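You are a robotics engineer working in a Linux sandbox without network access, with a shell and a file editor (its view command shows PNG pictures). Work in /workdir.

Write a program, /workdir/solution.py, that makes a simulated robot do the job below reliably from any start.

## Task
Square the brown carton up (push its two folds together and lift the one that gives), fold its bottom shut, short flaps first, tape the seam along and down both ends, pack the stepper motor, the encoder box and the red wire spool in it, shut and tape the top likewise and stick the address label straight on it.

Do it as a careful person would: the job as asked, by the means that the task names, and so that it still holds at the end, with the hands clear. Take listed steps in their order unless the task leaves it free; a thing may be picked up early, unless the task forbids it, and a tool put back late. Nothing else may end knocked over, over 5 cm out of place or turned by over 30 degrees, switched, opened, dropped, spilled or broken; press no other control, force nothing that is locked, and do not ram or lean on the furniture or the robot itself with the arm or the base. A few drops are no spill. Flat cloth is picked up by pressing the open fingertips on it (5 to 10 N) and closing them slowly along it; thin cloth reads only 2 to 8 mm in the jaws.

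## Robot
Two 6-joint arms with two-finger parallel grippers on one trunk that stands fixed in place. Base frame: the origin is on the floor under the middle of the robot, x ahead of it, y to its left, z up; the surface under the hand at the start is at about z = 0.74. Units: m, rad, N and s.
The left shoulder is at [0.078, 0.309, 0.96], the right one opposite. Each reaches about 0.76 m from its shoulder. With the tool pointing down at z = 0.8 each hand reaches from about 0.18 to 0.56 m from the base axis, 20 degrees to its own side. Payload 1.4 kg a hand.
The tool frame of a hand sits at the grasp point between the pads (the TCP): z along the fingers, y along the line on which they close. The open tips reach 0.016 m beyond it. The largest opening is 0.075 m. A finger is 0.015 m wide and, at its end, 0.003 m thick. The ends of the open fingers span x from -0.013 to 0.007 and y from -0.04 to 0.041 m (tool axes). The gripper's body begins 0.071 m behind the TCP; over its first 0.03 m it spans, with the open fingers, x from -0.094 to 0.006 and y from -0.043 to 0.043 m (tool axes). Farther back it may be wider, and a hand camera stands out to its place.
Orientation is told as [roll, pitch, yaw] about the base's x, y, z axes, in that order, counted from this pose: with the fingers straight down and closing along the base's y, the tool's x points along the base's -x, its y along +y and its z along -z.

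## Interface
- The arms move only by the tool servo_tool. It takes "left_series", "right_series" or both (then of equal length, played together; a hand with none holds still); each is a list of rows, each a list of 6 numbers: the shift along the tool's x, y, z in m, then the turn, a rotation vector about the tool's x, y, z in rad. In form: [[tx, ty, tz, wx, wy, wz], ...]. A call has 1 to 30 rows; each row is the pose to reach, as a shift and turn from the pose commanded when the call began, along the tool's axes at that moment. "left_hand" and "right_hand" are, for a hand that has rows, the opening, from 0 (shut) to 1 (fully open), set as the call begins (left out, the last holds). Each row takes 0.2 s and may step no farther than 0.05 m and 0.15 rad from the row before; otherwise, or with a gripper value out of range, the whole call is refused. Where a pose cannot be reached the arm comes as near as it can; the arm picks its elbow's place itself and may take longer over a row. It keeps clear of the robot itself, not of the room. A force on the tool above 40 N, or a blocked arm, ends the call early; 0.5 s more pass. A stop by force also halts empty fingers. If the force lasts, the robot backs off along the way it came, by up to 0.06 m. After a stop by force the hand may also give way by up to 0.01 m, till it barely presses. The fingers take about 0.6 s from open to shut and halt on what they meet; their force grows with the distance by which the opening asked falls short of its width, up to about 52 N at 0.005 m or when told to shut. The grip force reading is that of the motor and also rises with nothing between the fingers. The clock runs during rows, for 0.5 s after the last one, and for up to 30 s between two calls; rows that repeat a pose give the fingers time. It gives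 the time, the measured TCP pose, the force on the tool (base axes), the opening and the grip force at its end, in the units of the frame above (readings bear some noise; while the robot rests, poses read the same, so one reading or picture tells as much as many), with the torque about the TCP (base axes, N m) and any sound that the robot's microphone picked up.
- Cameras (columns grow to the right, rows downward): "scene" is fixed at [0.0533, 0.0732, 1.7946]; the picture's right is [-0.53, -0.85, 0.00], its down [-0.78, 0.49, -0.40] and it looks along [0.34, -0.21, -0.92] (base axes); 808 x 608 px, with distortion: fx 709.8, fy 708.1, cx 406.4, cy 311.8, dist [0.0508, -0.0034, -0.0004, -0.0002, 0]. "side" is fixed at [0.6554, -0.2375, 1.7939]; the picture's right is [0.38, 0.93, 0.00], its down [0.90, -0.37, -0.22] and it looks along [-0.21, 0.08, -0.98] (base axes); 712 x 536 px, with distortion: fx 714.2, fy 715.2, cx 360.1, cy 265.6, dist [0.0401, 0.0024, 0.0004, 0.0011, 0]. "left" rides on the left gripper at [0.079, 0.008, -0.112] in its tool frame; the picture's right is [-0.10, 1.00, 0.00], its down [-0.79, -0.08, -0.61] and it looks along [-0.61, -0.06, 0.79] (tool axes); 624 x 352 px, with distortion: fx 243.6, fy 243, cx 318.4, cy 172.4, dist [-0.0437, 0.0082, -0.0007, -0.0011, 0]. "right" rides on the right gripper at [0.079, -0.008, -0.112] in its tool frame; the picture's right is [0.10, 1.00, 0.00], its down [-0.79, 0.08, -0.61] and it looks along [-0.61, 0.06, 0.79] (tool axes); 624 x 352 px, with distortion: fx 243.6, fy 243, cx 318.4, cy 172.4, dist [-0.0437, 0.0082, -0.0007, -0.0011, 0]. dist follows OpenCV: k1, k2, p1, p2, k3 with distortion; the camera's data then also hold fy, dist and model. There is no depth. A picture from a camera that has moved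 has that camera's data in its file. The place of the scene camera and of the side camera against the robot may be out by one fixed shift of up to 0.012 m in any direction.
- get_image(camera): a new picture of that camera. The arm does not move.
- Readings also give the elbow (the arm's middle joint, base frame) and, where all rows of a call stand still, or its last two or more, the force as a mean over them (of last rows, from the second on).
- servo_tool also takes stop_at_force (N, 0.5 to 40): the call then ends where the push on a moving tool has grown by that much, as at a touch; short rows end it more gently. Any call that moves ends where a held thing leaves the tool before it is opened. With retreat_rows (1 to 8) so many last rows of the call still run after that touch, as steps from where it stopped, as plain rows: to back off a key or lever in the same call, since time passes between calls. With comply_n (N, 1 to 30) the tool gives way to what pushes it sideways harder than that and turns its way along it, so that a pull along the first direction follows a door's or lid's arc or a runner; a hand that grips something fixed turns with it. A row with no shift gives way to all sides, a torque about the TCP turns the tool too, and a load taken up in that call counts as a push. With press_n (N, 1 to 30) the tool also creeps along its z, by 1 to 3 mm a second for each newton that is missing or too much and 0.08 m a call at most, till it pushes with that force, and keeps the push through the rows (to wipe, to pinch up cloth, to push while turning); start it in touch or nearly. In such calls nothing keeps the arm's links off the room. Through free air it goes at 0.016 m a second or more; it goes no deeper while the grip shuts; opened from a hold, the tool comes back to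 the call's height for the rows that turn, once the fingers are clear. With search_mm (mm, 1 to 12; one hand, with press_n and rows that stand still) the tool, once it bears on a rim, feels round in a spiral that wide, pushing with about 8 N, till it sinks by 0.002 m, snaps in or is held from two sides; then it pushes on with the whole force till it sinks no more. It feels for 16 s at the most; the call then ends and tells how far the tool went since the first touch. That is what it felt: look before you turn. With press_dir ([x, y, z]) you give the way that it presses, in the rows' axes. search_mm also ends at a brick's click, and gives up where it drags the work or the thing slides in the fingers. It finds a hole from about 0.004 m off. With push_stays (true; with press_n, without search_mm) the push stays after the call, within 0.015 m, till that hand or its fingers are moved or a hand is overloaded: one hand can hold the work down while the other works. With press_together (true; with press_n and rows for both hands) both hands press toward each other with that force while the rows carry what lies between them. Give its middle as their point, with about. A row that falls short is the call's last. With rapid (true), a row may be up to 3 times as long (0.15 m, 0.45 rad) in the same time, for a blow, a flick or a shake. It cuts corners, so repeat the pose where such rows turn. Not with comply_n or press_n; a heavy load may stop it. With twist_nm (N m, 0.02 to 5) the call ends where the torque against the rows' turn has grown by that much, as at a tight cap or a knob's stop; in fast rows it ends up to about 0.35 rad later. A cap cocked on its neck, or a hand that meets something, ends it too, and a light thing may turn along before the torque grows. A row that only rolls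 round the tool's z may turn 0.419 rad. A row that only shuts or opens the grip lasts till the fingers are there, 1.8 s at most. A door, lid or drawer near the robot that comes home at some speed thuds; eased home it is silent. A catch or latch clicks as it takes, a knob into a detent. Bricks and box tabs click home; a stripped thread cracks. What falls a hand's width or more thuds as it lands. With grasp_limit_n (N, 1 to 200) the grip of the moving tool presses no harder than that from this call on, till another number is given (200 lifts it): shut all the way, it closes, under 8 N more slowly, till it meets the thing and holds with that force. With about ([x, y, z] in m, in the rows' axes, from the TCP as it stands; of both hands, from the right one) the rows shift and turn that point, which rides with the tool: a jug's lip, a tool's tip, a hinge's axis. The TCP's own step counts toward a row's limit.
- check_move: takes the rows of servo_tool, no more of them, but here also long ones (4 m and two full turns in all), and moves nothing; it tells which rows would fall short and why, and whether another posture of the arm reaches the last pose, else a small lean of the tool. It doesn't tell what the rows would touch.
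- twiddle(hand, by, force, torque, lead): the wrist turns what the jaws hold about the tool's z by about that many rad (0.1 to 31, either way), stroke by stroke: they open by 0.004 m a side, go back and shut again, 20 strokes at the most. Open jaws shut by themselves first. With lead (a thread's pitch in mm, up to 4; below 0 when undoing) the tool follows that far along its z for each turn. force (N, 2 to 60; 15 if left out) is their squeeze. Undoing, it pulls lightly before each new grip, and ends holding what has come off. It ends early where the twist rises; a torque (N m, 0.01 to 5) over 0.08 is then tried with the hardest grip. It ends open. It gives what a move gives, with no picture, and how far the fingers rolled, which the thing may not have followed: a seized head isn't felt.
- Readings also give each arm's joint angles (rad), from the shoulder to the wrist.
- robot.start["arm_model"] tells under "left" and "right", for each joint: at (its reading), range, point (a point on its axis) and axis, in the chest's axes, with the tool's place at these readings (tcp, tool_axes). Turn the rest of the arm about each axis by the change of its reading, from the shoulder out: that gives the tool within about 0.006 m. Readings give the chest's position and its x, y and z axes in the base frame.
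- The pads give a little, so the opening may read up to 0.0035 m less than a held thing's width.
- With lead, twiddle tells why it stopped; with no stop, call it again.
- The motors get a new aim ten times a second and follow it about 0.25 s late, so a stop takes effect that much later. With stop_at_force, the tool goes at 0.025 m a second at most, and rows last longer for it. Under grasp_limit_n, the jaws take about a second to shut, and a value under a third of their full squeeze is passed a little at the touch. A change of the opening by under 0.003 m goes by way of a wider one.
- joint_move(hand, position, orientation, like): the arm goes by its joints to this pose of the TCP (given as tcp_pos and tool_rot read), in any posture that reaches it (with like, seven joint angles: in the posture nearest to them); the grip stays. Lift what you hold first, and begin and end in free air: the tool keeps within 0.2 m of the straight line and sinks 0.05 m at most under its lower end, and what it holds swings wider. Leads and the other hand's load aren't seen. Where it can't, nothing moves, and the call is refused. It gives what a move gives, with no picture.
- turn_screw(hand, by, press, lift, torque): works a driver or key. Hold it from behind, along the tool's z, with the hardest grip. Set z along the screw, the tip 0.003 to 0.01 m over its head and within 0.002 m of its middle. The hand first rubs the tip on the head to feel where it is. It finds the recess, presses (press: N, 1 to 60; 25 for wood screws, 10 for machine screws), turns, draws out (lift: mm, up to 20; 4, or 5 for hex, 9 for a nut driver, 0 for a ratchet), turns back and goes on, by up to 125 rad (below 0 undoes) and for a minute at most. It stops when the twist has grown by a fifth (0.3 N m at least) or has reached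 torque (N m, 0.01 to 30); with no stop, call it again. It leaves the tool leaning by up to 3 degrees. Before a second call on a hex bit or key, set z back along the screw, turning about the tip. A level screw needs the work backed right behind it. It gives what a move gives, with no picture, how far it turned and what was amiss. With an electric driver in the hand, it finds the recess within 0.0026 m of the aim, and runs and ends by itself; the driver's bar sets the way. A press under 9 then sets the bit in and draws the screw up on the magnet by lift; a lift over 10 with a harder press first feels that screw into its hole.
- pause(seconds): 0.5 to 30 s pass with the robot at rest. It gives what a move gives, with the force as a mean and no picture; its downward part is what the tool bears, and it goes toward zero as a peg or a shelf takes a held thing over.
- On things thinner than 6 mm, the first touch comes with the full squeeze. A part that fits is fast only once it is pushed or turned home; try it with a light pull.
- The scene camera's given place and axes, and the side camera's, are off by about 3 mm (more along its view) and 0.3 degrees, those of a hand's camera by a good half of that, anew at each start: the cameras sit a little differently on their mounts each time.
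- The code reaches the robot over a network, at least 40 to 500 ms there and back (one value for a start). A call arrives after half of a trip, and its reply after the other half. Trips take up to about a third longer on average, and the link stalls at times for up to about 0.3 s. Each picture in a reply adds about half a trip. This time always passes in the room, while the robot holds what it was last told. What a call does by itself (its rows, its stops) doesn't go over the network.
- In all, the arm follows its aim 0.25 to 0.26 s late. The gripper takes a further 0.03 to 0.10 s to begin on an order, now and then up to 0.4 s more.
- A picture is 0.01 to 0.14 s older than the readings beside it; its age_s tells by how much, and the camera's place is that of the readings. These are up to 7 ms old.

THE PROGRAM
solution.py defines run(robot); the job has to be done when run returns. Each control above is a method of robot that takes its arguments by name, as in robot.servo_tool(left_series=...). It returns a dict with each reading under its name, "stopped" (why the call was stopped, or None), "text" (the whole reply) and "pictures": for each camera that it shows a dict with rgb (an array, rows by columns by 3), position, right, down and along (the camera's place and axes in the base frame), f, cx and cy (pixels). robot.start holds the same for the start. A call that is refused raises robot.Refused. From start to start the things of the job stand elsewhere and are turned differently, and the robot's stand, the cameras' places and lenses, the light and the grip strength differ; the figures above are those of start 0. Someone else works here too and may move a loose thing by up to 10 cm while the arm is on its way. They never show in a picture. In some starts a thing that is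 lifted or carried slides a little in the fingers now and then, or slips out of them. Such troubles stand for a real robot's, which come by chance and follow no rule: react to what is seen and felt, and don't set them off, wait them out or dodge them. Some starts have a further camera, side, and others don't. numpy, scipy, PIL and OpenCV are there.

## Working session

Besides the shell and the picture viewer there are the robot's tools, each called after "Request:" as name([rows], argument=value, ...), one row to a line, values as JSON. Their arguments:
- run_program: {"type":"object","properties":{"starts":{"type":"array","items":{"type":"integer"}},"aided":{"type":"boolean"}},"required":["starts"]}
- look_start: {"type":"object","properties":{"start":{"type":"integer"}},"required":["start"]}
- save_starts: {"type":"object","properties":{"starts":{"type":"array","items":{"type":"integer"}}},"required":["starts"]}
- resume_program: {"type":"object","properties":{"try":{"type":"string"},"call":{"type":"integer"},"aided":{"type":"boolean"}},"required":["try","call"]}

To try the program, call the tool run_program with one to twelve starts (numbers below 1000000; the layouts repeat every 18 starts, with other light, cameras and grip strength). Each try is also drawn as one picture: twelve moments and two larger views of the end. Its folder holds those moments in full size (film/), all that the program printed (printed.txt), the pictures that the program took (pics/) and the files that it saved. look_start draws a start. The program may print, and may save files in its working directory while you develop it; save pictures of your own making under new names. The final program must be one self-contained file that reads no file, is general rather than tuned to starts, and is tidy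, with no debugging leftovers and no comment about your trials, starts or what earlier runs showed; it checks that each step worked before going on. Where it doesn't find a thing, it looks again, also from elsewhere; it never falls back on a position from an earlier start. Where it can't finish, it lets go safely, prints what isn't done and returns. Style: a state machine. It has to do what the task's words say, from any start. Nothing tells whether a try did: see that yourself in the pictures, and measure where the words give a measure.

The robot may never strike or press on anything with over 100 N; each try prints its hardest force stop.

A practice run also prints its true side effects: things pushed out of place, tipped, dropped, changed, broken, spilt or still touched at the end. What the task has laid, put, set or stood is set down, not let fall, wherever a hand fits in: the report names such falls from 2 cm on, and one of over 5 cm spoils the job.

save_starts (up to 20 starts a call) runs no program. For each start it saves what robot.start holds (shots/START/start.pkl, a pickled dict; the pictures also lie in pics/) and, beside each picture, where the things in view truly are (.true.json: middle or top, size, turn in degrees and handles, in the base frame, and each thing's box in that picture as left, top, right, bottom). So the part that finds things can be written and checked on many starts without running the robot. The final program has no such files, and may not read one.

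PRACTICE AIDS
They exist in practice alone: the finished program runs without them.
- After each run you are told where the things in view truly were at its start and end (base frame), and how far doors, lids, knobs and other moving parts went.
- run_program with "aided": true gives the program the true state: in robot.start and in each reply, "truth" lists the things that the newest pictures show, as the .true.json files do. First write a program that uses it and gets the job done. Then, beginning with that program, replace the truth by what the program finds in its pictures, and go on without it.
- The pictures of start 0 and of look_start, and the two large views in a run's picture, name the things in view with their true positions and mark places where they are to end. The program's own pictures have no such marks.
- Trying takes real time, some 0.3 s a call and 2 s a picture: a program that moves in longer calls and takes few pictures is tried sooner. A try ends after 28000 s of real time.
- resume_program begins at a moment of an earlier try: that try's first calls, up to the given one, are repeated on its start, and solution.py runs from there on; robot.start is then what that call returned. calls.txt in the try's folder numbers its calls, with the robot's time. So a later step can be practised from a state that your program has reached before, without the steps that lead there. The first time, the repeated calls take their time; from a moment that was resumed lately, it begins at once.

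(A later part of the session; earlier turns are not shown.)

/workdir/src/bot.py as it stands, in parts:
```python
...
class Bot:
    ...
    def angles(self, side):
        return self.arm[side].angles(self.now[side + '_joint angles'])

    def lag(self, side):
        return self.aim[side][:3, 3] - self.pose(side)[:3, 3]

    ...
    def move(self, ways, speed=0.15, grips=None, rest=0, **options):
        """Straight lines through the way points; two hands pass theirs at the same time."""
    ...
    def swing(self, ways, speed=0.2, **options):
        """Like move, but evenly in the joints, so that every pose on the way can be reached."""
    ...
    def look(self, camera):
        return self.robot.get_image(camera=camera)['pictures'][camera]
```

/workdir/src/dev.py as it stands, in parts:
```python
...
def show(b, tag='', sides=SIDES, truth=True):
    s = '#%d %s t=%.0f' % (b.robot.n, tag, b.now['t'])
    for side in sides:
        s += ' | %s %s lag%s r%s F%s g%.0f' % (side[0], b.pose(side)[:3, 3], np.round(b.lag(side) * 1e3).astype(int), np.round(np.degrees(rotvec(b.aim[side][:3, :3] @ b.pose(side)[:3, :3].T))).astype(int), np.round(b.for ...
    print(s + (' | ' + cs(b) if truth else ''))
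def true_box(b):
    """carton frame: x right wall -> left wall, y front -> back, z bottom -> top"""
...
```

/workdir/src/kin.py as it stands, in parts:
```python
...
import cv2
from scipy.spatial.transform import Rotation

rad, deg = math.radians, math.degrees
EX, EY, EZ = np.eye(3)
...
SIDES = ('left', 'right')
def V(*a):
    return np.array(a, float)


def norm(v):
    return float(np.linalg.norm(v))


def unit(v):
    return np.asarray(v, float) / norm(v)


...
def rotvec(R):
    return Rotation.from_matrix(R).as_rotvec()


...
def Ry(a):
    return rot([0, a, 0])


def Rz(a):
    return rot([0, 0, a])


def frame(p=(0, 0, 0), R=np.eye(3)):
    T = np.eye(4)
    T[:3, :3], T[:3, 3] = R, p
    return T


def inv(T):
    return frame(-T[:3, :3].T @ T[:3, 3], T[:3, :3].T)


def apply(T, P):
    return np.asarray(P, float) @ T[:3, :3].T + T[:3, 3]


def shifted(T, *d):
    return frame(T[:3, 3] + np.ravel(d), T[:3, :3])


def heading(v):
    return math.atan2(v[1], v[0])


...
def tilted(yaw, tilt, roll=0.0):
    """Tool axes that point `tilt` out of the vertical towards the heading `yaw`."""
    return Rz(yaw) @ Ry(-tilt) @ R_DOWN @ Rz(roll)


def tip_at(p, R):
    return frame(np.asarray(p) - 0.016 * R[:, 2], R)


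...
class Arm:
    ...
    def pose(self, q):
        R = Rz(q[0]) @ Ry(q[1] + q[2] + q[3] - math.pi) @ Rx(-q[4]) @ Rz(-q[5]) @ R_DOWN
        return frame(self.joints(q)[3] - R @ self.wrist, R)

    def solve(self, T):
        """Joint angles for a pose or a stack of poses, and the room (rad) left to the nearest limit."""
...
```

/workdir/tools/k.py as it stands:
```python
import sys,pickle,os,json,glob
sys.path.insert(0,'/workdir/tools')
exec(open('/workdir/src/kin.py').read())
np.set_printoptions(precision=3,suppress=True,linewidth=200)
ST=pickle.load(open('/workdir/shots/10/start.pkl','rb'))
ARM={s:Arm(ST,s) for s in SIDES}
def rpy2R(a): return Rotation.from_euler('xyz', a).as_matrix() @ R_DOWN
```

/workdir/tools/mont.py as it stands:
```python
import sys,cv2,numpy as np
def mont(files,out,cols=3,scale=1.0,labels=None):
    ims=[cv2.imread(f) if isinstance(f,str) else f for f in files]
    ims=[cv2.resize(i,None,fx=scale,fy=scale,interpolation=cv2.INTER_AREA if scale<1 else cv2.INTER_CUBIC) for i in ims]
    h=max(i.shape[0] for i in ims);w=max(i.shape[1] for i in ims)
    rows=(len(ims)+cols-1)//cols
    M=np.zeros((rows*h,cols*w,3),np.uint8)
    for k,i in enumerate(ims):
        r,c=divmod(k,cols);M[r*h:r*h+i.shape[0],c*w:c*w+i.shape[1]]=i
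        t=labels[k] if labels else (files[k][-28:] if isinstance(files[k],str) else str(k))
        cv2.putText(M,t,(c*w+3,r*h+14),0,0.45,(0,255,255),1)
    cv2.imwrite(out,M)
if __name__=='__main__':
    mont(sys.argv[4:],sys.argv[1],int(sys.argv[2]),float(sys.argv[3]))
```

View /workdir/v/a.png

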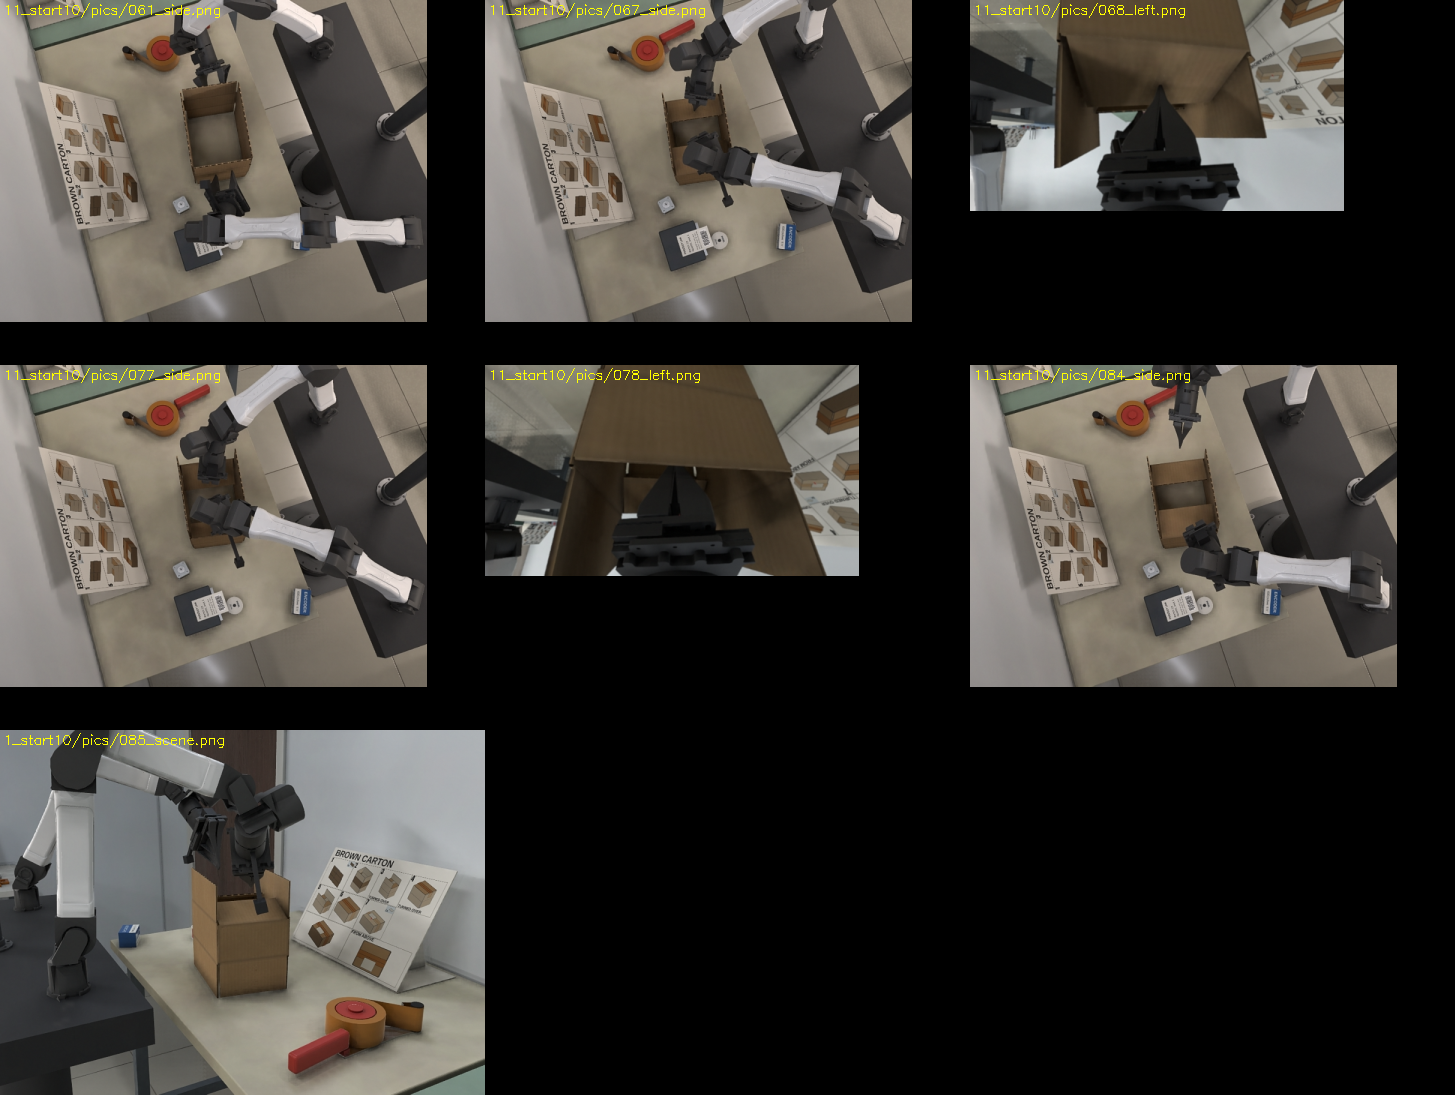

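```bash
cd /workdir
cat > src/plan.py <<'E'


# Hand as balls in the tool frame: x, y, z, radius, and the share of the opening by which the ball moves along y.
FINGER = [(-.004, .013, .003), (.004, .013, .003), (.003, -.002, .004), (-.016, -.002, .004), (0, -.022, .007),
          (-.03, -.02, .006), (-.004, -.045, .011), (-.03, -.045, .011), (-.06, -.045, .008), (-.085, -.052, .008)]
HAND = np.array([(x, s * r, z, r, s / 2) for x, z, r in FINGER for s in (-1, 1)]
                + [(x, y, -.071, .014, 0) for x in (-.083, -.045, -.005) for y in (-.032, 0, .032)]
                + [(-.044, 0, z, .032, 0) for z in (-.1, -.135, -.166)]
                + [(.025, 0, -.085, .008, 0), (.052, 0, -.1, .008, 0), (.085, 0, -.117, .022, 0)])
RADII = np.r_[HAND[:, 3], .036, .036, .04, .035, .035, .035, .04]
# The farther a ball lies from the fingertips, the more room it should keep.
ROOM = np.r_[np.clip(0.25 * np.hypot(HAND[:, 0], HAND[:, 2] - .016) - 0.002, 0, 0.02), [0.02] * 7]
TIPS = ROOM < 0.001


def box(T, *half):
    return inv(T), V(*half)


def balls(arm, poses, q, opening):
    """Centres of the balls of hand, wrist and forearm for a stack of poses with their joint angles."""
    local = HAND[:, :3] + np.outer(HAND[:, 4] * opening, EY)
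    hand = np.einsum('nij,mj->nmi', poses[:, :3, :3], local) + poses[:, None, :3, 3]
    out = np.stack([np.cos(q[:, 0]), np.sin(q[:, 0]), 0 * q[:, 0]], -1)

    def link(a):
        return out * np.sin(a)[:, None] + EZ * np.cos(a)[:, None]
    pitch = q[:, 1:4].sum(1)
    wrist = poses[:, :3, 3] + poses[:, :3, :3] @ arm.wrist
    hinge = wrist - arm.drop * link(pitch)
    motor, fore = link(pitch - math.pi / 2), link(q[:, 1] + q[:, 2])
    rest = [wrist + .03 * motor, wrist + .06 * motor] + [hinge - d * fore for d in (0, .06, .12, .18, .24)]
    return np.concatenate([hand, np.stack(rest, 1)], 1)


def distances(points, boxes):
    least = np.full(points.shape[:-1], 1.0)
    for into, half in boxes:
        d = np.abs(apply(into, points)) - half
        least = np.minimum(least, np.linalg.norm(np.maximum(d, 0), axis=-1) + np.minimum(d.max(-1), 0))
    return least


def rate(arm, poses, opening, boxes, touching=True):
    """Joint angles and a mark for each pose: 1 is ample room in the joints and round the hand, 0 is none."""
    poses = np.asarray(poses).reshape(-1, 4, 4)
    q, room = arm.solve(poses)
    mark = np.minimum(room / 0.3, 1)
    ok = mark > -0.5
    if ok.any() and boxes:
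        free = (distances(balls(arm, poses[ok], q[ok], opening), boxes) - RADII) / np.maximum(ROOM, 0.002)
        mark[ok] = np.minimum(mark[ok], free[:, ~TIPS if touching else slice(None)].min(1))
    return q, mark


def orientations(yaws, tilts, rolls):
    return np.array([tilted(rad(y), rad(t), rad(r)) for y in yaws for t in tilts for r in rolls])


ANY_WAY = orientations(range(-180, 180, 15), range(10, 81, 10), range(-180, 180, 20))


def with_tip_at(point, Rs):
    poses = np.tile(np.eye(4), (len(Rs), 1, 1))
    poses[:, :3, :3], poses[:, :3, 3] = Rs, point - 0.016 * Rs[:, :, 2]
    return poses


def best_chain(arm, stations, opening, keep=250):
    """One pose from each station (poses, boxes), so that all are well marked and the joints move little."""
    cost, chains, before = None, None, None
    for poses, boxes in stations:
        q, mark = rate(arm, poses, opening, boxes)
        own = 3 * (1 - mark) ** 2
        if before is None:
            top = np.argsort(own, kind='stable')[:max(keep, np.sum(mark > 0.6))]
            cost, chains = own[top], [[(poses[i], mark[i])] for i in top]
        else:
            top = np.argsort(own, kind='stable')[:max(keep, np.sum(mark > 0.6))]
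            total = cost[:, None] + ((before[:, None] - q[top]) ** 2).sum(-1)
            pick = total.argmin(0)
            cost, chains = total.min(0) + own[top], [chains[j] + [(poses[i], mark[i])] for i, j in zip(top, pick)]
        before = q[top]
    chain = chains[int(cost.argmin())]
    return [T for T, _ in chain], min(m for _, m in chain)
E
cat > mk.sh <<'E'
#!/bin/bash
cd /workdir; cat src/kin.py src/bot.py src/plan.py src/dev.py "$@" > solution.py; python3 -m py_compile solution.py && echo built
E
echo "exec(open('/workdir/src/plan.py').read())" >> tools/k.py
cat >> exp/lib.py <<'E'
LONG, SHORT, FLAP, WALL = 0.11, 0.08, 0.08, 0.091
def flap_frame(S, k, a):
    """k: 0 left end, 1 far side, 2 right end, 3 near side (S: x to the left end, z up). x: outward normal, z: along the flap"""
    return S @ frame(R=Rz(-k * math.pi / 2)) @ frame([SHORT if k % 2 else LONG, 0, 0], Ry(-a))
def stand_boxes(S, angles):
    h = S[2, 3] - 0.74; out = [box(frame([0.5, -0.2, 0.69]), 1, 1, 0.05)]
    for k, a in enumerate(angles):
        w = LONG if k % 2 else SHORT
        out += [box(flap_frame(S, k, 0) @ frame([.002, 0, -h / 2]), .002, w, h / 2), box(flap_frame(S, k, a) @ frame([.002, 0, FLAP / 2]), .002, w, FLAP / 2)]
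    return out
def half_space(S, side, gapw=0.012):
    return box(S @ frame([(-0.5 + gapw) * (1 if side == 'left' else -1), 0, 0]), 0.5, 1, 1)
def fold_stroke(arm, S, side, k, along, angles, others, rho=0.06):
    st = []
    for a in angles:
        F = flap_frame(S, k, rad(a)); fl = list(others); fl[k] = fl[(k + 2) % 4] = rad(max(a, 0))
        Rs = ANY_WAY[ANY_WAY[:, :, 2] @ flap_frame(S, k, rad(max(a, 0)))[:3, 0] < -0.2]
        st.append((with_tip_at(apply(F, [0.007, along, rho]), Rs), stand_boxes(S, fl) + [half_space(S, side)]))
    return best_chain(arm, st, 0)
def describe(T):
    z = T[:3, 2]; y = heading(z); t = math.acos(-z[2]); r = rotvec(tilted(y, t).T @ T[:3, :3])[2]
    return '(%d %d %d)' % (deg(y), deg(t), deg(r))
def stand(b, h):
    T = true_box(b); x = unit(T[:3, 0] * [1, 1, 0]); x = x * np.sign(x[1])
    return frame([T[0, 3], T[1, 3], h], Rz(heading(x)))
E
cat > /tmp/t.py <<'E'
exec(open('/workdir/tools/k.py').read()); exec(open('/workdir/exp/lib.py').read())
import time
for c,yaw in(((0.47,-0.138),81),((0.38,-0.15),90),((0.54,-0.15),90),((0.45,-0.15),120),((0.45,-0.15),135)):
  S=frame([*c,0.911],Rz(rad(yaw)));print(c,yaw)
  for side,k,al,an,ot in(('left',0,0,(-30,0,30,60,90,115,135),[0]*4),('right',2,0,(-30,0,30,60,90,115,135),[0]*4),('left',3,-0.04,(-30,0,30,60,90),[1.5]*4),('right',1,-0.04,(-30,0,30,60,90),[1.5]*4),('left',1,0.04,(-30,0,30,60,90),[1.5]*4),('right',3,0.04,(-30,0,30,60,90),[1.5]*4)):
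    t=time.time();P,m=fold_stroke(ARM[side],S,side,k,al,an,ot);print('  ',side,k,'%.2f'%m,''.join(describe(T) for T in P),'%.1fs'%(time.time()-t))
E
python3 /tmp/t.py
```

```text
(0.47, -0.138) 81
   left 0 0.15 (-90 50 -20)(-90 50 -20)(-90 50 -20)(-90 50 -20)(-90 50 -20)(-75 40 -20)(-59 29 -20) 0.3s
   right 2 0.19 (59 50 20)(59 50 20)(59 50 20)(59 50 20)(59 50 20)(45 40 20)(14 29 20) 0.7s
   left 3 0.86 (-45 70 -20)(-45 70 -20)(-45 70 -20)(-44 59 -20)(-45 50 -20) 0.3s
   right 1 -3.15 (105 30 -100)(105 30 -119)(75 29 140)(75 29 119)(90 29 140) 0.2s
   left 1 -14.83 (-119 50 100)(-119 59 100)(-90 50 -180)(-75 40 -119)(-75 40 -100) 0.1s
   right 3 0.86 (29 70 0)(29 70 0)(29 70 0)(29 59 20)(29 50 20) 0.5s
(0.38, -0.15) 90
   left 0 0.15 (-75 50 -20)(-75 50 -20)(-75 50 -20)(-75 50 -20)(-75 50 -20)(-59 40 -20)(-45 29 -20) 0.4s
   right 2 0.15 (75 40 20)(75 50 20)(75 50 20)(75 50 20)(75 50 20)(59 40 20)(45 29 20) 0.6s
   left 3 0.93 (-59 50 100)(-59 50 100)(-59 50 100)(-59 50 100)(-75 50 80) 0.3s
   right 1 -1.06 (105 60 -100)(119 29 -119)(90 29 140)(90 29 119)(90 29 119) 0.3s
   left 1 0.08 (-105 80 -119)(-105 80 -100)(-105 70 -79)(-105 60 -80)(-105 50 -80) 0.1s
   right 3 0.83 (59 59 -20)(59 59 -20)(59 59 -20)(59 59 0)(59 50 20) 0.5s
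(0.54, -0.15) 90
   left 0 -0.04 (-75 59 -20)(-75 59 -20)(-75 59 -20)(-75 59 -20)(-75 59 -20)(-59 50 0)(-29 40 0) 0.3s
   right 2 0.15 (59 50 39)(59 50 39)(59 50 39)(59 50 39)(59 50 39)(59 40 20)(45 29 20) 0.4s
   left 3 0.98 (-29 70 -40)(-29 70 -40)(-29 70 -40)(-29 59 -39)(-29 50 -39) 0.3s
   right 1 -13.98 (105 60 -80)(105 60 -100)(29 19 100)(75 40 140)(75 40 100) 0.1s
   left 1 -8.94 (-105 80 100)(-105 80 100)(-90 59 80)(-75 50 59)(-75 50 59) 0.1s
   right 3 0.98 (29 70 40)(29 70 40)(29 70 40)(29 59 39)(29 50 39) 0.4s
(0.45, -0.15) 120
   left 0 0.15 (-45 50 -20)(-45 50 -20)(-45 50 -20)(-45 50 -20)(-45 50 -20)(-29 40 -20)(-14 29 -20) 0.5s
   right 2 -0.33 (59 40 119)(75 50 140)(75 50 119)(90 40 140)(90 40 119)(90 50 80)(105 30 80) 0.6s
   left 3 0.99 (-29 50 119)(-29 50 119)(-29 50 119)(-29 50 119)(-45 40 100) 0.2s
   right 1 -6.38 (-75 59 100)(-75 59 100)(29 10 -40)(90 50 80)(90 50 100) 0.2s
   left 1 0.95 (-90 59 -140)(-90 59 -140)(-90 50 -140)(-90 40 -140)(-75 29 -119) 0.2s
   right 3 0.41 (75 70 -180)(75 70 160)(90 59 -180)(90 50 140)(90 50 100) 0.6s
(0.45, -0.15) 135
   left 0 0.15 (-59 50 20)(-59 50 20)(-59 50 20)(-59 50 20)(-59 50 20)(-75 40 20)(-90 29 20) 0.5s
   right 2 -0.56 (75 70 140)(75 80 140)(90 59 160)(90 70 119)(90 70 80)(119 19 60)(135 19 40) 0.5s
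   left 3 0.99 (-14 50 119)(-14 50 119)(-14 50 119)(-14 50 119)(-29 40 100) 0.2s
   right 1 -1.66 (-59 59 119)(-59 59 119)(-59 70 140)(-75 29 160)(-119 10 119) 0.2s
   left 1 0.99 (-75 50 -119)(-75 50 -119)(-75 50 -119)(-75 50 -119)(-59 40 -100) 0.2s
   right 3 -0.58 (75 80 160)(90 70 -180)(90 70 160)(90 70 119)(105 60 -180) 0.5s
```

```bash
cd /workdir && sed -i 's/^TIPS = .*/TIPS = np.r_[HAND[:, 2] > -.01, [False] * 7]/' src/plan.py && python3 - <<'E'
s=open('exp/lib.py').read()
i=s.index('def fold_stroke'); j=s.index('def describe')
s=s[:i]+'''def over_edge(F, along, Rs, reach=0.022):
    """Poses whose closed fingers bear on the outside of the flap F near its free edge."""
    z = Rs[:, :, 2] @ F[:3, :3]
    flat = np.maximum(np.hypot(z[:, 0], z[:, 2]), 0.5)
    dip = np.arctan2(-z[:, 2], z[:, 0]) % (2 * math.pi)
    ok = (dip > rad(40)) & (dip < rad(235))
    d = np.minimum(dip, math.pi / 2)
    tips = np.stack([0.007 * np.sin(d) + reach * np.cos(d), along + 0 * d, FLAP + 0.007 * np.cos(d) - reach * np.sin(d)], -1)
    return with_tip_at(apply(F, tips[ok]), Rs[ok])
def fold_stroke(arm, S, side, k, along, angles, others):
    st = []
    for a in angles:
        fl = list(others); fl[k] = fl[(k + 2) % 4] = rad(max(a, 0))
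        F = flap_frame(S, k, fl[k])
        if a < 0: F = F @ frame([0.03, 0, 0.01])
        st.append((over_edge(F, along, ANY_WAY), stand_boxes(S, fl) + [half_space(S, side)]))
    return best_chain(arm, st, 0)
'''+s[j:]
open('exp/lib.py','w').write(s)
E
python3 /tmp/t.py
```

```text
(0.47, -0.138) 81
   left 0 0.03 (-59 29 -80)(-59 29 -80)(-59 29 -80)(-59 29 -80)(-59 29 -80)(-29 29 -40)(-14 29 -20) 0.4s
   right 2 0.03 (45 29 79)(45 29 79)(45 29 79)(45 29 79)(45 29 79)(14 29 40)(0 29 20) 0.8s
   left 3 1.00 (-45 50 -40)(-45 50 -40)(-45 50 -40)(-45 50 -40)(-45 50 -40) 0.4s
   right 1 0.69 (29 40 60)(29 29 60)(59 29 80)(75 29 100)(75 29 100) 0.5s
   left 1 0.32 (-75 70 20)(-59 59 0)(-45 50 -20)(-59 50 -20)(-59 50 -20) 0.2s
   right 3 1.00 (45 29 60)(45 29 60)(45 29 60)(45 29 60)(45 29 60) 0.8s
(0.38, -0.15) 90
   left 0 0.15 (-45 29 -79)(-45 29 -79)(-45 29 -79)(-45 29 -79)(-45 29 -79)(-29 29 -40)(-14 29 -40) 0.5s
   right 2 0.15 (14 29 40)(29 29 60)(29 29 60)(45 29 79)(45 29 79)(29 29 40)(14 29 40) 0.9s
   left 3 0.99 (-59 29 -59)(-59 29 -59)(-59 29 -59)(-59 29 -59)(-59 29 -59) 0.4s
   right 1 0.68 (45 40 40)(45 29 40)(75 29 80)(90 29 100)(90 29 100) 0.5s
   left 1 0.72 (-29 50 -39)(-29 40 -39)(-45 29 -60)(-75 29 -80)(-90 29 -100) 0.2s
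   right 3 0.99 (59 29 59)(59 29 59)(59 29 59)(59 29 59)(59 29 59) 0.7s
(0.54, -0.15) 90
   left 0 -0.45 (-59 40 -119)(-59 40 -119)(-59 40 -119)(-59 40 -119)(-59 40 -119)(-45 29 -100)(0 40 -20) 0.2s
   right 2 0.15 (29 29 60)(29 29 60)(29 29 60)(45 29 79)(45 29 79)(29 29 40)(14 29 40) 0.6s
   left 3 1.00 (-29 50 -39)(-29 50 -39)(-29 50 -39)(-29 50 -39)(-29 50 -39) 0.2s
   right 1 0.70 (29 50 20)(29 50 20)(29 40 39)(45 40 60)(45 40 60) 0.2s
   left 1 -0.42 (-59 59 100)(-45 50 100)(-59 50 59)(-75 50 59)(-75 50 59) 0.1s
   right 3 1.00 (45 40 40)(45 40 40)(45 40 40)(45 40 40)(45 40 40) 0.5s
(0.45, -0.15) 120
   left 0 0.06 (-14 29 -60)(-14 29 -60)(-14 29 -60)(-14 29 -60)(-14 29 -60)(0 29 -40)(14 29 -40) 0.4s
   right 2 -0.52 (59 40 119)(75 50 140)(75 50 119)(90 40 140)(90 40 119)(105 30 119)(150 10 119) 0.8s
   left 3 1.00 (-29 40 -60)(-29 40 -60)(-29 40 -60)(-29 40 -60)(-29 40 -60) 0.4s
   right 1 -0.17 (75 50 140)(90 50 -160)(90 40 -180)(90 40 119)(90 50 100) 0.4s
   left 1 0.95 (-90 70 -140)(-90 59 -140)(-90 50 -140)(-90 40 -140)(-90 29 -140) 0.2s
   right 3 0.41 (75 70 160)(75 70 160)(90 59 -180)(90 50 140)(90 50 100) 0.7s
(0.45, -0.15) 135
   left 0 0.00 (-90 29 60)(-90 29 60)(-90 29 60)(-90 29 60)(-90 29 60)(-105 30 40)(-119 29 39) 0.4s
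   right 2 -0.53 (75 70 140)(75 80 140)(90 59 160)(90 70 119)(105 50 -180)(-105 10 -80)(-105 20 -40) 0.6s
   left 3 1.00 (-29 40 -60)(-14 40 -60)(-14 40 -60)(-14 40 -60)(-14 40 -60) 0.2s
   right 1 -0.62 (29 29 140)(29 29 140)(44 19 160)(44 10 160)(-90 10 20) 0.3s
   left 1 1.00 (-75 40 60)(-75 40 60)(-75 40 60)(-75 40 60)(-75 40 60) 0.3s
   right 3 -0.58 (75 80 160)(90 70 -180)(90 70 160)(90 70 119)(105 60 -180) 0.6s
```

```bash
cd /workdir && cat > exp/e11.py <<'E'
FROM=(11,65)
def main(b):
    S = stand(b, 0.911)
    an = (-30, 0, 20, 40, 60, 80, 95)
    P = {}
    for s, k in (('left', 3), ('right', 1)):
        P[s], m = fold_stroke(b.arm[s], S, s, k, -0.04, an, [1.25] * 4); print(s, m, ''.join(describe(T) for T in P[s]))
    b.swing({s: [shifted(b.aim[s], 0, 0, 0.04), shifted(P[s][0], -0.02, 0, 0.04), P[s][0]] for s in SIDES}); show(b, 'pre')
    for i in range(1, 7):
        b.move({s: P[s][i] for s in SIDES}, 0.1, rest=1); show(b, 'a%d' % an[i])
        if i in (2, 4): b.look('scene')
    b.move({s: shifted(P[s][-1], 0, 0, -0.02) for s in SIDES}, 0.1, rest=1); show(b, 'press')
    b.look('scene')
    b.move({s: P[s][::-1][:5] + [shifted(P[s][2], 0, 0, 0.03)] for s in SIDES}, 0.15, rest=1); show(b, 'free')
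    b.look('scene'); b.look('side')
E
./mk.sh exp/lib.py exp/e11.py; tail -1 runs/011_start10/calls.txt; cat > last.sh <<'E'
#!/bin/bash
# last.sh cols scale [pattern]: montage of the newest run's own pictures (those after a resume only)
cd /workdir; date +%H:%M; d=$(ls -d runs/* | tail -1); echo $d; python3 tools/mont.py v/a.png ${1:-3} ${2:-0.7} $(ls $d/pics/*${3}*.png | grep -v 000_ | tail -n +2)
E
```

```text
built
65 103.7 s get_image
```

Request:
resume_program(try="011_start10", call=65, aided=true)

```text
start 10: the program ran to its end; ended at 120 s after 14 calls; force stops 0; side effects: none; picture: runs/012_start10/film.png
truly, at the start (base frame, m): brown carton middle [0.45, -0.11, 0.742], turned -90.0 degrees; stepper motor middle [0.615, 0.005, 0.77], turned -65.0 degrees; brown carton inside top [0.41, -0.11, 0.823], turned -90.0 degrees; encoder box middle [0.308, 0.22, 0.762], turned 65.0 degrees; red wire spool middle [0.505, 0.165, 0.759], turned 92.0 degrees; address label middle [0.575, 0.145, 0.815], turned -90.0 degrees; brown carton left bottom flap middle [0.368, -0.08, 0.748], turned to 0.0 degrees (shut 90.0, open 0.0); brown carton front bottom flap middle [0.364, -0.11, 0.742], turned to 0.0 degrees (shut 90.0, open 0.0); brown carton left wall middle [0.45, -0.08, 0.748], turned to 2.0 degrees (shut 90.0, open 0.0); brown carton back bottom flap middle [0.364, -0.27, 0.751], turned to 0.0 degrees (shut 90.0, open 0.0); brown carton right bottom flap middle [0.368, -0.3, 0.745], turned to -0.0 degrees (shut 90.0, open 0.0); brown carton back wall middle [0.45, -0.27, 0.751], turned to 178.0 degrees (shut 90.0, open 0.0); brown carton left top flap middle [0.532, -0.08, 0.748], turned to 0.0 degrees (shut 90.0, open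 0.0); brown carton front top flap middle [0.536, -0.11, 0.742], turned to 0.0 degrees (shut 90.0, open 0.0); brown carton right wall middle [0.45, -0.3, 0.745], turned to 2.0 degrees (shut 90.0, open 0.0); brown carton back top flap middle [0.536, -0.27, 0.751], turned to 0.0 degrees (shut 90.0, open 0.0)
truly, at the end (base frame, m): brown carton middle [0.401, -0.111, 0.866], turned -118.0 degrees; stepper motor middle [0.625, 0.011, 0.77], turned -80.0 degrees; brown carton inside top [0.473, -0.15, 0.906], turned -118.0 degrees; encoder box middle [0.308, 0.22, 0.762], turned 65.0 degrees; red wire spool middle [0.505, 0.165, 0.759], turned 92.0 degrees; address label middle [0.576, 0.145, 0.815], turned -90.0 degrees; brown carton front bottom flap middle [0.402, -0.112, 0.953], turned to 1.5 degrees (shut 90.0, open 0.0); brown carton back bottom flap middle [0.546, -0.185, 0.953], turned to 1.3 degrees (shut 90.0, open 0.0); brown carton right bottom flap middle [0.438, -0.213, 0.923], turned to 68.0 degrees (shut 90.0, open 0.0); brown carton left bottom flap middle [0.509, -0.084, 0.921], turned to 72.1 degrees (shut 90.0, open 0.0); brown carton back wall middle [0.547, -0.185, 0.866], turned to 88.7 degrees (shut 90.0, open 0.0); brown carton left wall middle [0.527, -0.05, 0.866], turned to 91.3 degrees (shut 90.0, open 0.0); brown carton right wall middle [0.421, -0.247, 0.866], turned to 91.3 degrees (shut 90.0, open 0.0); brown carton front top flap middle [0.4, -0.111, 0.78], turned to -0.8 degrees (shut 90.0, open 0.0); brown carton back top flap middle [0.544, -0.184, 0.78], turned to 4.6 degrees (shut 90.0, open 0.0); brown carton left top flap middle [0.526, -0.051, 0.784], turned to 1.3 degrees (shut 90.0, open 0.0)
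truly, parts that move: brown carton left bottom flap turns from 90 (shut) to 0 (open) degrees: 0 at the start, 0 to 137.5 on the way, 72.1 at the end; brown carton front bottom flap turns from 90 (shut) to 0 (open) degrees: 0 at the start, 0 to 6.9 on the way, 1.5 at the end; brown carton left wall turns from 90 (shut) to 0 (open) degrees: 2 at the start, 2 to 91.3 on the way, 91.3 at the end; brown carton back bottom flap turns from 90 (shut) to 0 (open) degrees: 0 at the start, 0 to 7.5 on the way, 1.3 at the end; brown carton right bottom flap turns from 90 (shut) to 0 (open) degrees: -0 at the start, -0 to 129.3 on the way, 68 at the end; brown carton back wall turns from 90 (shut) to 0 (open) degrees: 178 at the start, 88.7 to 178 on the way, 88.7 at the end; brown carton left top flap turns from 90 (shut) to 0 (open) degrees: 0 at the start, 0 to 1.3 on the way, 1.3 at the end; brown carton front top flap turns from 90 (shut) to 0 (open) degrees: 0 at the start, -13.1 to 1.8 on the way, -0.8 at the end
left 0.5362198380449279 (-90 29 -100)(-75 29 -80)(-59 29 -59)(-59 29 -59)(-59 29 -59)(-59 29 -59)(-75 29 -80)
right 0.6645501163018743 (29 40 60)(29 29 60)(29 29 60)(45 29 60)(59 29 80)(59 29 80)(59 19 80)
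#66 pre t=109 | l [ 0.363 -0.072  0.996] lag[-2 -1 -3] r[0 0 0] F[-1  0  0] g0 | r [ 0.58  -0.205  1.003] lag[ 1  0 -5] r[0 1 0] F[0 0 2] g0 | C[0.39, -0.124, 0.866] y-100 t90 bb:0 bt:1 fb:0 ft:0 lb:72 lt:1 rb:68 rw:88 
#67 a0 t=110 | l [ 0.388 -0.074  0.987] lag[ 2 -4 -5] r[ 0 -1  0] F[-1  1  1] g0 | r [ 0.556 -0.201  0.993] lag[-5  2 -5] r[0 1 0] F[-3 -1 -1] g0 | C[0.399, -0.123, 0.866] y-105 t90 bb:1 bt:1 fb:1 ft:0 lb:72 lt:1 rb:68 rw:91 
#68 a20 t=111 | l [ 0.398 -0.075  0.984] lag[10 -7 -2] r[-1 -2  0] F[0 1 3] g0 | r [ 0.545 -0.205  0.992] lag[-21  11  -9] r[1 4 2] F[ 6 -2  2] g0 | C[0.399, -0.123, 0.866] y-107 t90 bb:7 bt:1 fb:5 ft:0 lb:72 lt:1 rb:68 rw:90 
#70 a40 t=112 | l [ 0.403 -0.074  0.983] lag[ 22 -11  -9] r[-2 -3  1] F[-7  6  3] g0 | r [ 0.54  -0.21   0.992] lag[-34  17 -18] r[2 9 3] F[ 4 -2  3] g0 | C[0.4, -0.123, 0.866] y-110 t90 bb:7 bt:0 fb:6 ft:0 lb:72 lt:1 rb:68 rw:90 
#71 a60 t=114 | l [ 0.412 -0.076  0.982] lag[ 29 -11 -22] r[-1 -4  2] F[-9  7  6] g0 | r [ 0.542 -0.216  0.991] lag[-49  24 -31] r[ 3 14  3] F[ 3 -3  6] g0 | C[0.406, -0.125, 0.866] y-111 t90 bb:7 bt:3 fb:6 ft:-2 lb:72 lt:1 rb:68 rw:90 
#73 a80 t=115 | l [ 0.417 -0.079  0.981] lag[ 33 -10 -39] r[ 1 -4  2] F[-10   9  10] g0 | r [ 0.546 -0.217  0.99 ] lag[-63  27 -48] r[ 3 18  4] F[10 -5  8] g0 | C[0.411, -0.127, 0.866] y-111 t90 bb:7 bt:6 fb:6 ft:-6 lb:72 lt:1 rb:68 rw:90 
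#74 a95 t=116 | l [ 0.424 -0.084  0.983] lag[ 30  -5 -56] r[ 3 -2  2] F[-9  7 14] g0 | r [ 0.556 -0.22   0.986] lag[-74  33 -58] r[ 3 21  5] F[ 0 -8 10] g0 | C[0.42, -0.13, 0.865] y-111 t90 bb:7 bt:13 fb:6 ft:-11 lb:72 lt:1 rb:68 rw:90 
#75 press t=117 | l [ 0.433 -0.09   0.981] lag[ 21   1 -74] r[6 0 3] F[-6  8 17] g0 | r [ 0.565 -0.224  0.981] lag[-83  36 -73] r[ 4 23  5] F[ 8 -9 17] g0 | C[0.429, -0.133, 0.864] y-111 t91 bb:7 bt:18 fb:6 ft:-13 lb:72 lt:1 rb:68 rw:90 
#77 free t=120 | l [ 0.408 -0.079  1.012] lag[ 0 -3  0] r[0 0 0] F[-5  6 -4] g0 | r [ 0.525 -0.2    1.015] lag[-1  5 -3] r[1 1 0] F[3 0 2] g0 | C[0.401, -0.111, 0.866] y-118 t90 bb:1 bt:4 fb:1 ft:0 lb:72 lt:1 rb:68 rw:91 
real 39 s
```

```bash
cd /workdir && ./last.sh 3 0.55
```

```text
16:41
runs/012_start10
```

View /workdir/v/a.png

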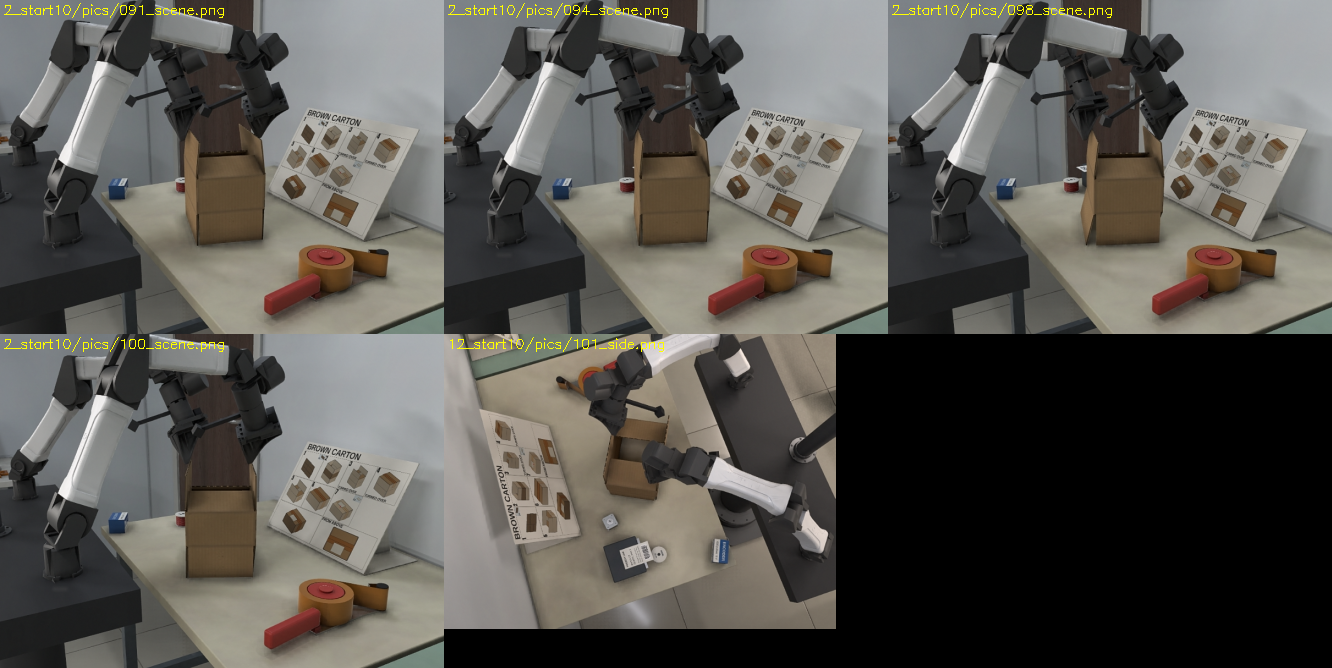

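```bash
cd /workdir
python3 - <<'E'
s=open('src/plan.py').read()
s=s.replace('''    for into, half in boxes:
        d = np.abs(apply(into, points)) - half
        least = np.minimum(least, np.linalg.norm(np.maximum(d, 0), axis=-1) + np.minimum(d.max(-1), 0))
''','''    for where, size in boxes:
        if where.shape == (4, 4):
            d = np.abs(apply(where, points)) - size
            least = np.minimum(least, np.linalg.norm(np.maximum(d, 0), axis=-1) + np.minimum(d.max(-1), 0))
        else:
            least = np.minimum(least, (cdist(points.reshape(-1, 3), where) - size).min(1).reshape(least.shape))
''').replace('''def distances(''','''def body(arm, T, opening):
    """An arm in this pose as an obstacle."""
    return balls(arm, T[None], arm.solve(T[None])[0], opening)[0], RADII


def distances(''')
open('src/plan.py','w').write(s)
s=open('src/kin.py').read()
s=s.replace("from scipy.spatial.transform","from scipy.spatial.distance import cdist\nfrom scipy.spatial.transform")
open('src/kin.py','w').write(s)
s=open('exp/lib.py').read()
s=s.replace("def fold_stroke(arm, S, side, k, along, angles, others):","def fold_stroke(arm, S, side, k, along, angles, others, extra=None, both=True):").replace("fl[k] = fl[(k + 2) % 4] = rad(max(a, 0))","fl[k] = rad(max(a, 0))\n        if both: fl[(k + 2) % 4] = fl[k]").replace("stand_boxes(S, fl) + [half_space(S, side)]","stand_boxes(S, fl) + ([half_space(S, side)] if extra is None else extra(a))")
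open('exp/lib.py','w').write(s)
E
cat >> exp/lib.py <<'E'
def settle(b, goals, n=2):
    for _ in range(n):
        b.move({s: shifted(b.aim[s], T[:3, 3] - b.pose(s)[:3, 3]) for s, T in goals.items()}, 0.1)
E
cat > exp/e12.py <<'E'
FROM=(11,65)
def main(b):
    S = stand(b, 0.911); yaw = heading(S[:3, 0])
    H = tip_at(apply(S, [0, 0.018, 0]), tilted(yaw - math.pi / 2, rad(12)))
    Hup = tip_at(apply(S, [0, 0.0, 0.10]), tilted(yaw - math.pi / 2, rad(35)))
    H2 = tip_at(apply(S, [0, 0.015, 0.045]), tilted(yaw - math.pi / 2, rad(20)))
    print('H', rate(b.arm['right'], [Hup, H2, H], 0.075, stand_boxes(S, [1.57, 0, 1.57, 0]))[1])
    an = (-30, 0, 20, 40, 60, 80, 95)
    PL, m = fold_stroke(b.arm['left'], S, 'left', 3, -0.05, an, [1.57, 0, 1.57, 0], lambda a: [body(b.arm['right'], H if a < 30 else Hup, 0.075)], False); print(m, ''.join(describe(T) for T in PL))
    b.swing({'left': [shifted(b.aim['left'], -0.03, 0.03, 0.02), shifted(PL[0], -0.02, 0.02, 0.03), PL[0]], 'right': [shifted(b.aim['right'], 0, 0, 0.05), Hup]}, grips={'right': 0.075}); show(b, 'pre')
    b.move({'right': H2}, 0.1); settle(b, {'right': H2}, 1); show(b, 'over', ['right']); b.look('right')
    b.move({'right': inv(np.eye(4)) @ shifted(H, b.lag('right') - 0.008 * EZ)}, 0.06); show(b, 'held', ['right']); b.look('right'); b.look('scene')
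    b.move({'left': PL[1:3]}, 0.06, rest=1); show(b, 'a20')
    b.move({'left': PL[3]}, 0.06, rest=1); show(b, 'a40'); b.look('scene')
    b.move({'right': [H2, Hup]}, 0.1); show(b, 'up', ['left'])
    b.move({'left': PL[4:] + [shifted(PL[-1], 0, 0, -0.025)]}, 0.08, rest=1); show(b, 'flat', ['left']); b.look('scene')
    S = stand(b, 0.911)
    PR, m = fold_stroke(b.arm['right'], S, 'right', 1, -0.04, an, [1.57, 0, 1.57, 1.57], lambda a: [body(b.arm['left'], b.pose('left'), 0)], False); print(m, ''.join(describe(T) for T in PR))
    b.swing({'right': [shifted(PR[0], 0, 0, 0.03), PR[0]]}, grips={'right': 0})
    b.move({'right': PR[1:4]}, 0.08, rest=1); show(b, 'far40')
    b.move({'right': PR[4:] + [shifted(PR[-1], 0, 0, -0.025)]}, 0.08, rest=1); show(b, 'far flat'); b.look('scene')
    b.move({'left': PL[::-1][:5] + [shifted(PL[2], 0, 0, 0.03)], 'right': PR[::-1][:5] + [shifted(PR[2], 0, 0, 0.03)]}, 0.15, rest=1); show(b, 'free')
    b.look('scene')
E
./mk.sh exp/lib.py exp/e12.py
```

```text
built
```

Request:
resume_program(try="011_start10", call=65, aided=true)

```text
start 10: the program ran to its end; ended at 129 s after 19 calls; force stops 0; side effects: none; picture: runs/013_start10/film.png
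truly, at the start (base frame, m): brown carton middle [0.45, -0.11, 0.742], turned -90.0 degrees; stepper motor middle [0.615, 0.005, 0.77], turned -65.0 degrees; brown carton inside top [0.41, -0.11, 0.823], turned -90.0 degrees; encoder box middle [0.308, 0.22, 0.762], turned 65.0 degrees; red wire spool middle [0.505, 0.165, 0.759], turned 92.0 degrees; address label middle [0.575, 0.145, 0.815], turned -90.0 degrees; brown carton left bottom flap middle [0.368, -0.08, 0.748], turned to 0.0 degrees (shut 90.0, open 0.0); brown carton front bottom flap middle [0.364, -0.11, 0.742], turned to 0.0 degrees (shut 90.0, open 0.0); brown carton left wall middle [0.45, -0.08, 0.748], turned to 2.0 degrees (shut 90.0, open 0.0); brown carton back bottom flap middle [0.364, -0.27, 0.751], turned to 0.0 degrees (shut 90.0, open 0.0); brown carton right bottom flap middle [0.368, -0.3, 0.745], turned to -0.0 degrees (shut 90.0, open 0.0); brown carton back wall middle [0.45, -0.27, 0.751], turned to 178.0 degrees (shut 90.0, open 0.0); brown carton left top flap middle [0.532, -0.08, 0.748], turned to 0.0 degrees (shut 90.0, open 0.0); brown carton front top flap middle [0.536, -0.11, 0.742], turned to 0.0 degrees (shut 90.0, open 0.0); brown carton right wall middle [0.45, -0.3, 0.745], turned to 2.0 degrees (shut 90.0, open 0.0); brown carton back top flap middle [0.536, -0.27, 0.751], turned to 0.0 degrees (shut 90.0, open 0.0)
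truly, at the end (base frame, m): brown carton middle [0.429, -0.113, 0.866], turned -117.0 degrees; stepper motor middle [0.625, 0.011, 0.77], turned -80.0 degrees; brown carton inside top [0.502, -0.15, 0.906], turned -117.0 degrees; encoder box middle [0.308, 0.22, 0.762], turned 65.0 degrees; red wire spool middle [0.505, 0.165, 0.759], turned 92.0 degrees; address label middle [0.576, 0.145, 0.815], turned -90.0 degrees; brown carton front bottom flap middle [0.43, -0.113, 0.953], turned to 1.3 degrees (shut 90.0, open 0.0); brown carton back bottom flap middle [0.576, -0.183, 0.953], turned to 0.7 degrees (shut 90.0, open 0.0); brown carton right bottom flap middle [0.468, -0.214, 0.924], turned to 67.6 degrees (shut 90.0, open 0.0); brown carton left bottom flap middle [0.537, -0.083, 0.921], turned to 72.3 degrees (shut 90.0, open 0.0); brown carton back wall middle [0.577, -0.183, 0.866], turned to 88.5 degrees (shut 90.0, open 0.0); brown carton right wall middle [0.452, -0.248, 0.866], turned to 91.5 degrees (shut 90.0, open 0.0); brown carton left wall middle [0.554, -0.048, 0.866], turned to 91.5 degrees (shut 90.0, open 0.0); brown carton front top flap middle [0.43, -0.113, 0.78], turned to 1.1 degrees (shut 90.0, open 0.0); brown carton back top flap middle [0.578, -0.183, 0.78], turned to -1.2 degrees (shut 90.0, open 0.0); brown carton left top flap middle [0.553, -0.049, 0.784], turned to 1.2 degrees (shut 90.0, open 0.0)
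truly, parts that move: brown carton left bottom flap turns from 90 (shut) to 0 (open) degrees: 0 at the start, 0 to 88.8 on the way, 72.3 at the end; brown carton front bottom flap turns from 90 (shut) to 0 (open) degrees: 0 at the start, 0 to 4 on the way, 1.3 at the end; brown carton left wall turns from 90 (shut) to 0 (open) degrees: 2 at the start, 2 to 91.5 on the way, 91.5 at the end; brown carton back bottom flap turns from 90 (shut) to 0 (open) degrees: 0 at the start, 0 to 7.3 on the way, 0.7 at the end; brown carton right bottom flap turns from 90 (shut) to 0 (open) degrees: -0 at the start, -0 to 85.3 on the way, 67.6 at the end; brown carton back wall turns from 90 (shut) to 0 (open) degrees: 178 at the start, 88.5 to 178 on the way, 88.5 at the end; brown carton left top flap turns from 90 (shut) to 0 (open) degrees: 0 at the start, 0 to 1.2 on the way, 1.2 at the end; brown carton front top flap turns from 90 (shut) to 0 (open) degrees: 0 at the start, -1.3 to 1.1 on the way, 1.1 at the end
H [1.    1.    0.671]
0.9798879337321086 (-29 50 -60)(-29 50 -60)(-29 50 -60)(-29 50 -60)(-29 50 -60)(-29 50 -60)(-29 50 -60)
#66 pre t=109 | l [ 0.354 -0.063  0.99 ] lag[-1 -1  0] r[0 0 0] F[ 3 -2  2] g0 | r [ 0.46  -0.138  1.025] lag[ 1  0 -1] r[0 0 0] F[0 1 2] g74 | C[0.39, -0.124, 0.866] y-100 t90 bb:0 bt:1 fb:0 ft:0 lb:72 lt:1 rb:68 rw:88 
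#68 over t=111 | r [ 0.451 -0.136  0.97 ] lag[-2 -1 -1] r[0 0 0] F[0 0 1] g74 | C[0.39, -0.124, 0.866] y-100 t90 bb:0 bt:1 fb:0 ft:0 lb:72 lt:1 rb:68 rw:88 
#70 held t=113 | r [ 0.45  -0.132  0.927] lag[-3 -5 -9] r[-1  2  0] F[-8 -2 -1] g74 | C[0.389, -0.126, 0.866] y-99 t90 bb:0 bt:1 fb:0 ft:0 lb:87 lt:1 rb:84 rw:88 
#73 a20 t=115 | l [ 0.397 -0.075  0.979] lag[6 2 0] r[ 0 -1  0] F[-3  2 -1] g0 | r [ 0.452 -0.133  0.926] lag[-4 -4 -8] r[-1  2  0] F[-2 -1  1] g75 | C[0.401, -0.131, 0.866] y-99 t90 bb:0 bt:1 fb:3 ft:0 lb:88 lt:1 rb:68 rw:87 
#74 a40 t=116 | l [ 0.414 -0.078  0.975] lag[ 7  2 -5] r[0 0 1] F[-3  2  1] g0 | r [ 0.453 -0.134  0.926] lag[-5 -3 -8] r[-1  2  0] F[-2 -1  2] g75 | C[0.417, -0.133, 0.866] y-101 t90 bb:0 bt:2 fb:4 ft:0 lb:88 lt:1 rb:67 rw:87 
#76 up t=118 | l [ 0.414 -0.078  0.975] lag[ 7  2 -5] r[0 0 1] F[-3  2  0] g0 | C[0.419, -0.134, 0.866] y-102 t90 bb:0 bt:1 fb:0 ft:0 lb:74 lt:1 rb:67 rw:87 
#77 flat t=120 | l [ 0.447 -0.081  0.901] lag[ 0  0 -3] r[0 0 0] F[0 0 0] g0 | C[0.447, -0.134, 0.866] y-109 t90 bb:0 bt:1 fb:1 ft:-1 lb:72 lt:1 rb:67 rw:89 
1.0 (0 50 -60)(0 50 -60)(0 50 -60)(0 50 -60)(0 50 -60)(0 50 -60)(0 50 -60)
#80 far40 t=125 | l [ 0.447 -0.08   0.9  ] lag[ 0  0 -2] r[0 0 0] F[0 0 2] g0 | r [ 0.56  -0.23   0.993] lag[-14  16 -20] r[1 5 3] F[ 5 -3  3] g0 | C[0.44, -0.13, 0.866] y-116 t90 bb:7 bt:1 fb:1 ft:-1 lb:72 lt:1 rb:67 rw:90 
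#81 far flat t=127 | l [ 0.446 -0.08   0.899] lag[ 1 -1 -1] r[0 0 0] F[0 0 2] g0 | r [ 0.558 -0.23   0.989] lag[-38  25 -91] r[ 1 17  7] F[-1 -4 12] g0 | C[0.438, -0.128, 0.866] y-118 t90 bb:5 fb:1 ft:-1 lb:72 lt:1 rb:67 rt:0 rw:90 
#83 free t=129 | l [ 0.401 -0.073  1.003] lag[1 1 5] r[0 0 0] F[ 1  0 -1] g0 | r [ 0.568 -0.221  1.015] lag[ 1 -1  2] r[0 0 0] F[-1  1 -1] g0 | C[0.429, -0.113, 0.866] y-117 t90 bb:0 bt:-1 fb:1 ft:1 lb:72 lt:1 rb:67 rw:91 
real 43 s
```

```bash
cd /workdir && ./last.sh 4 0.48
```

```text
16:45
runs/013_start10
```

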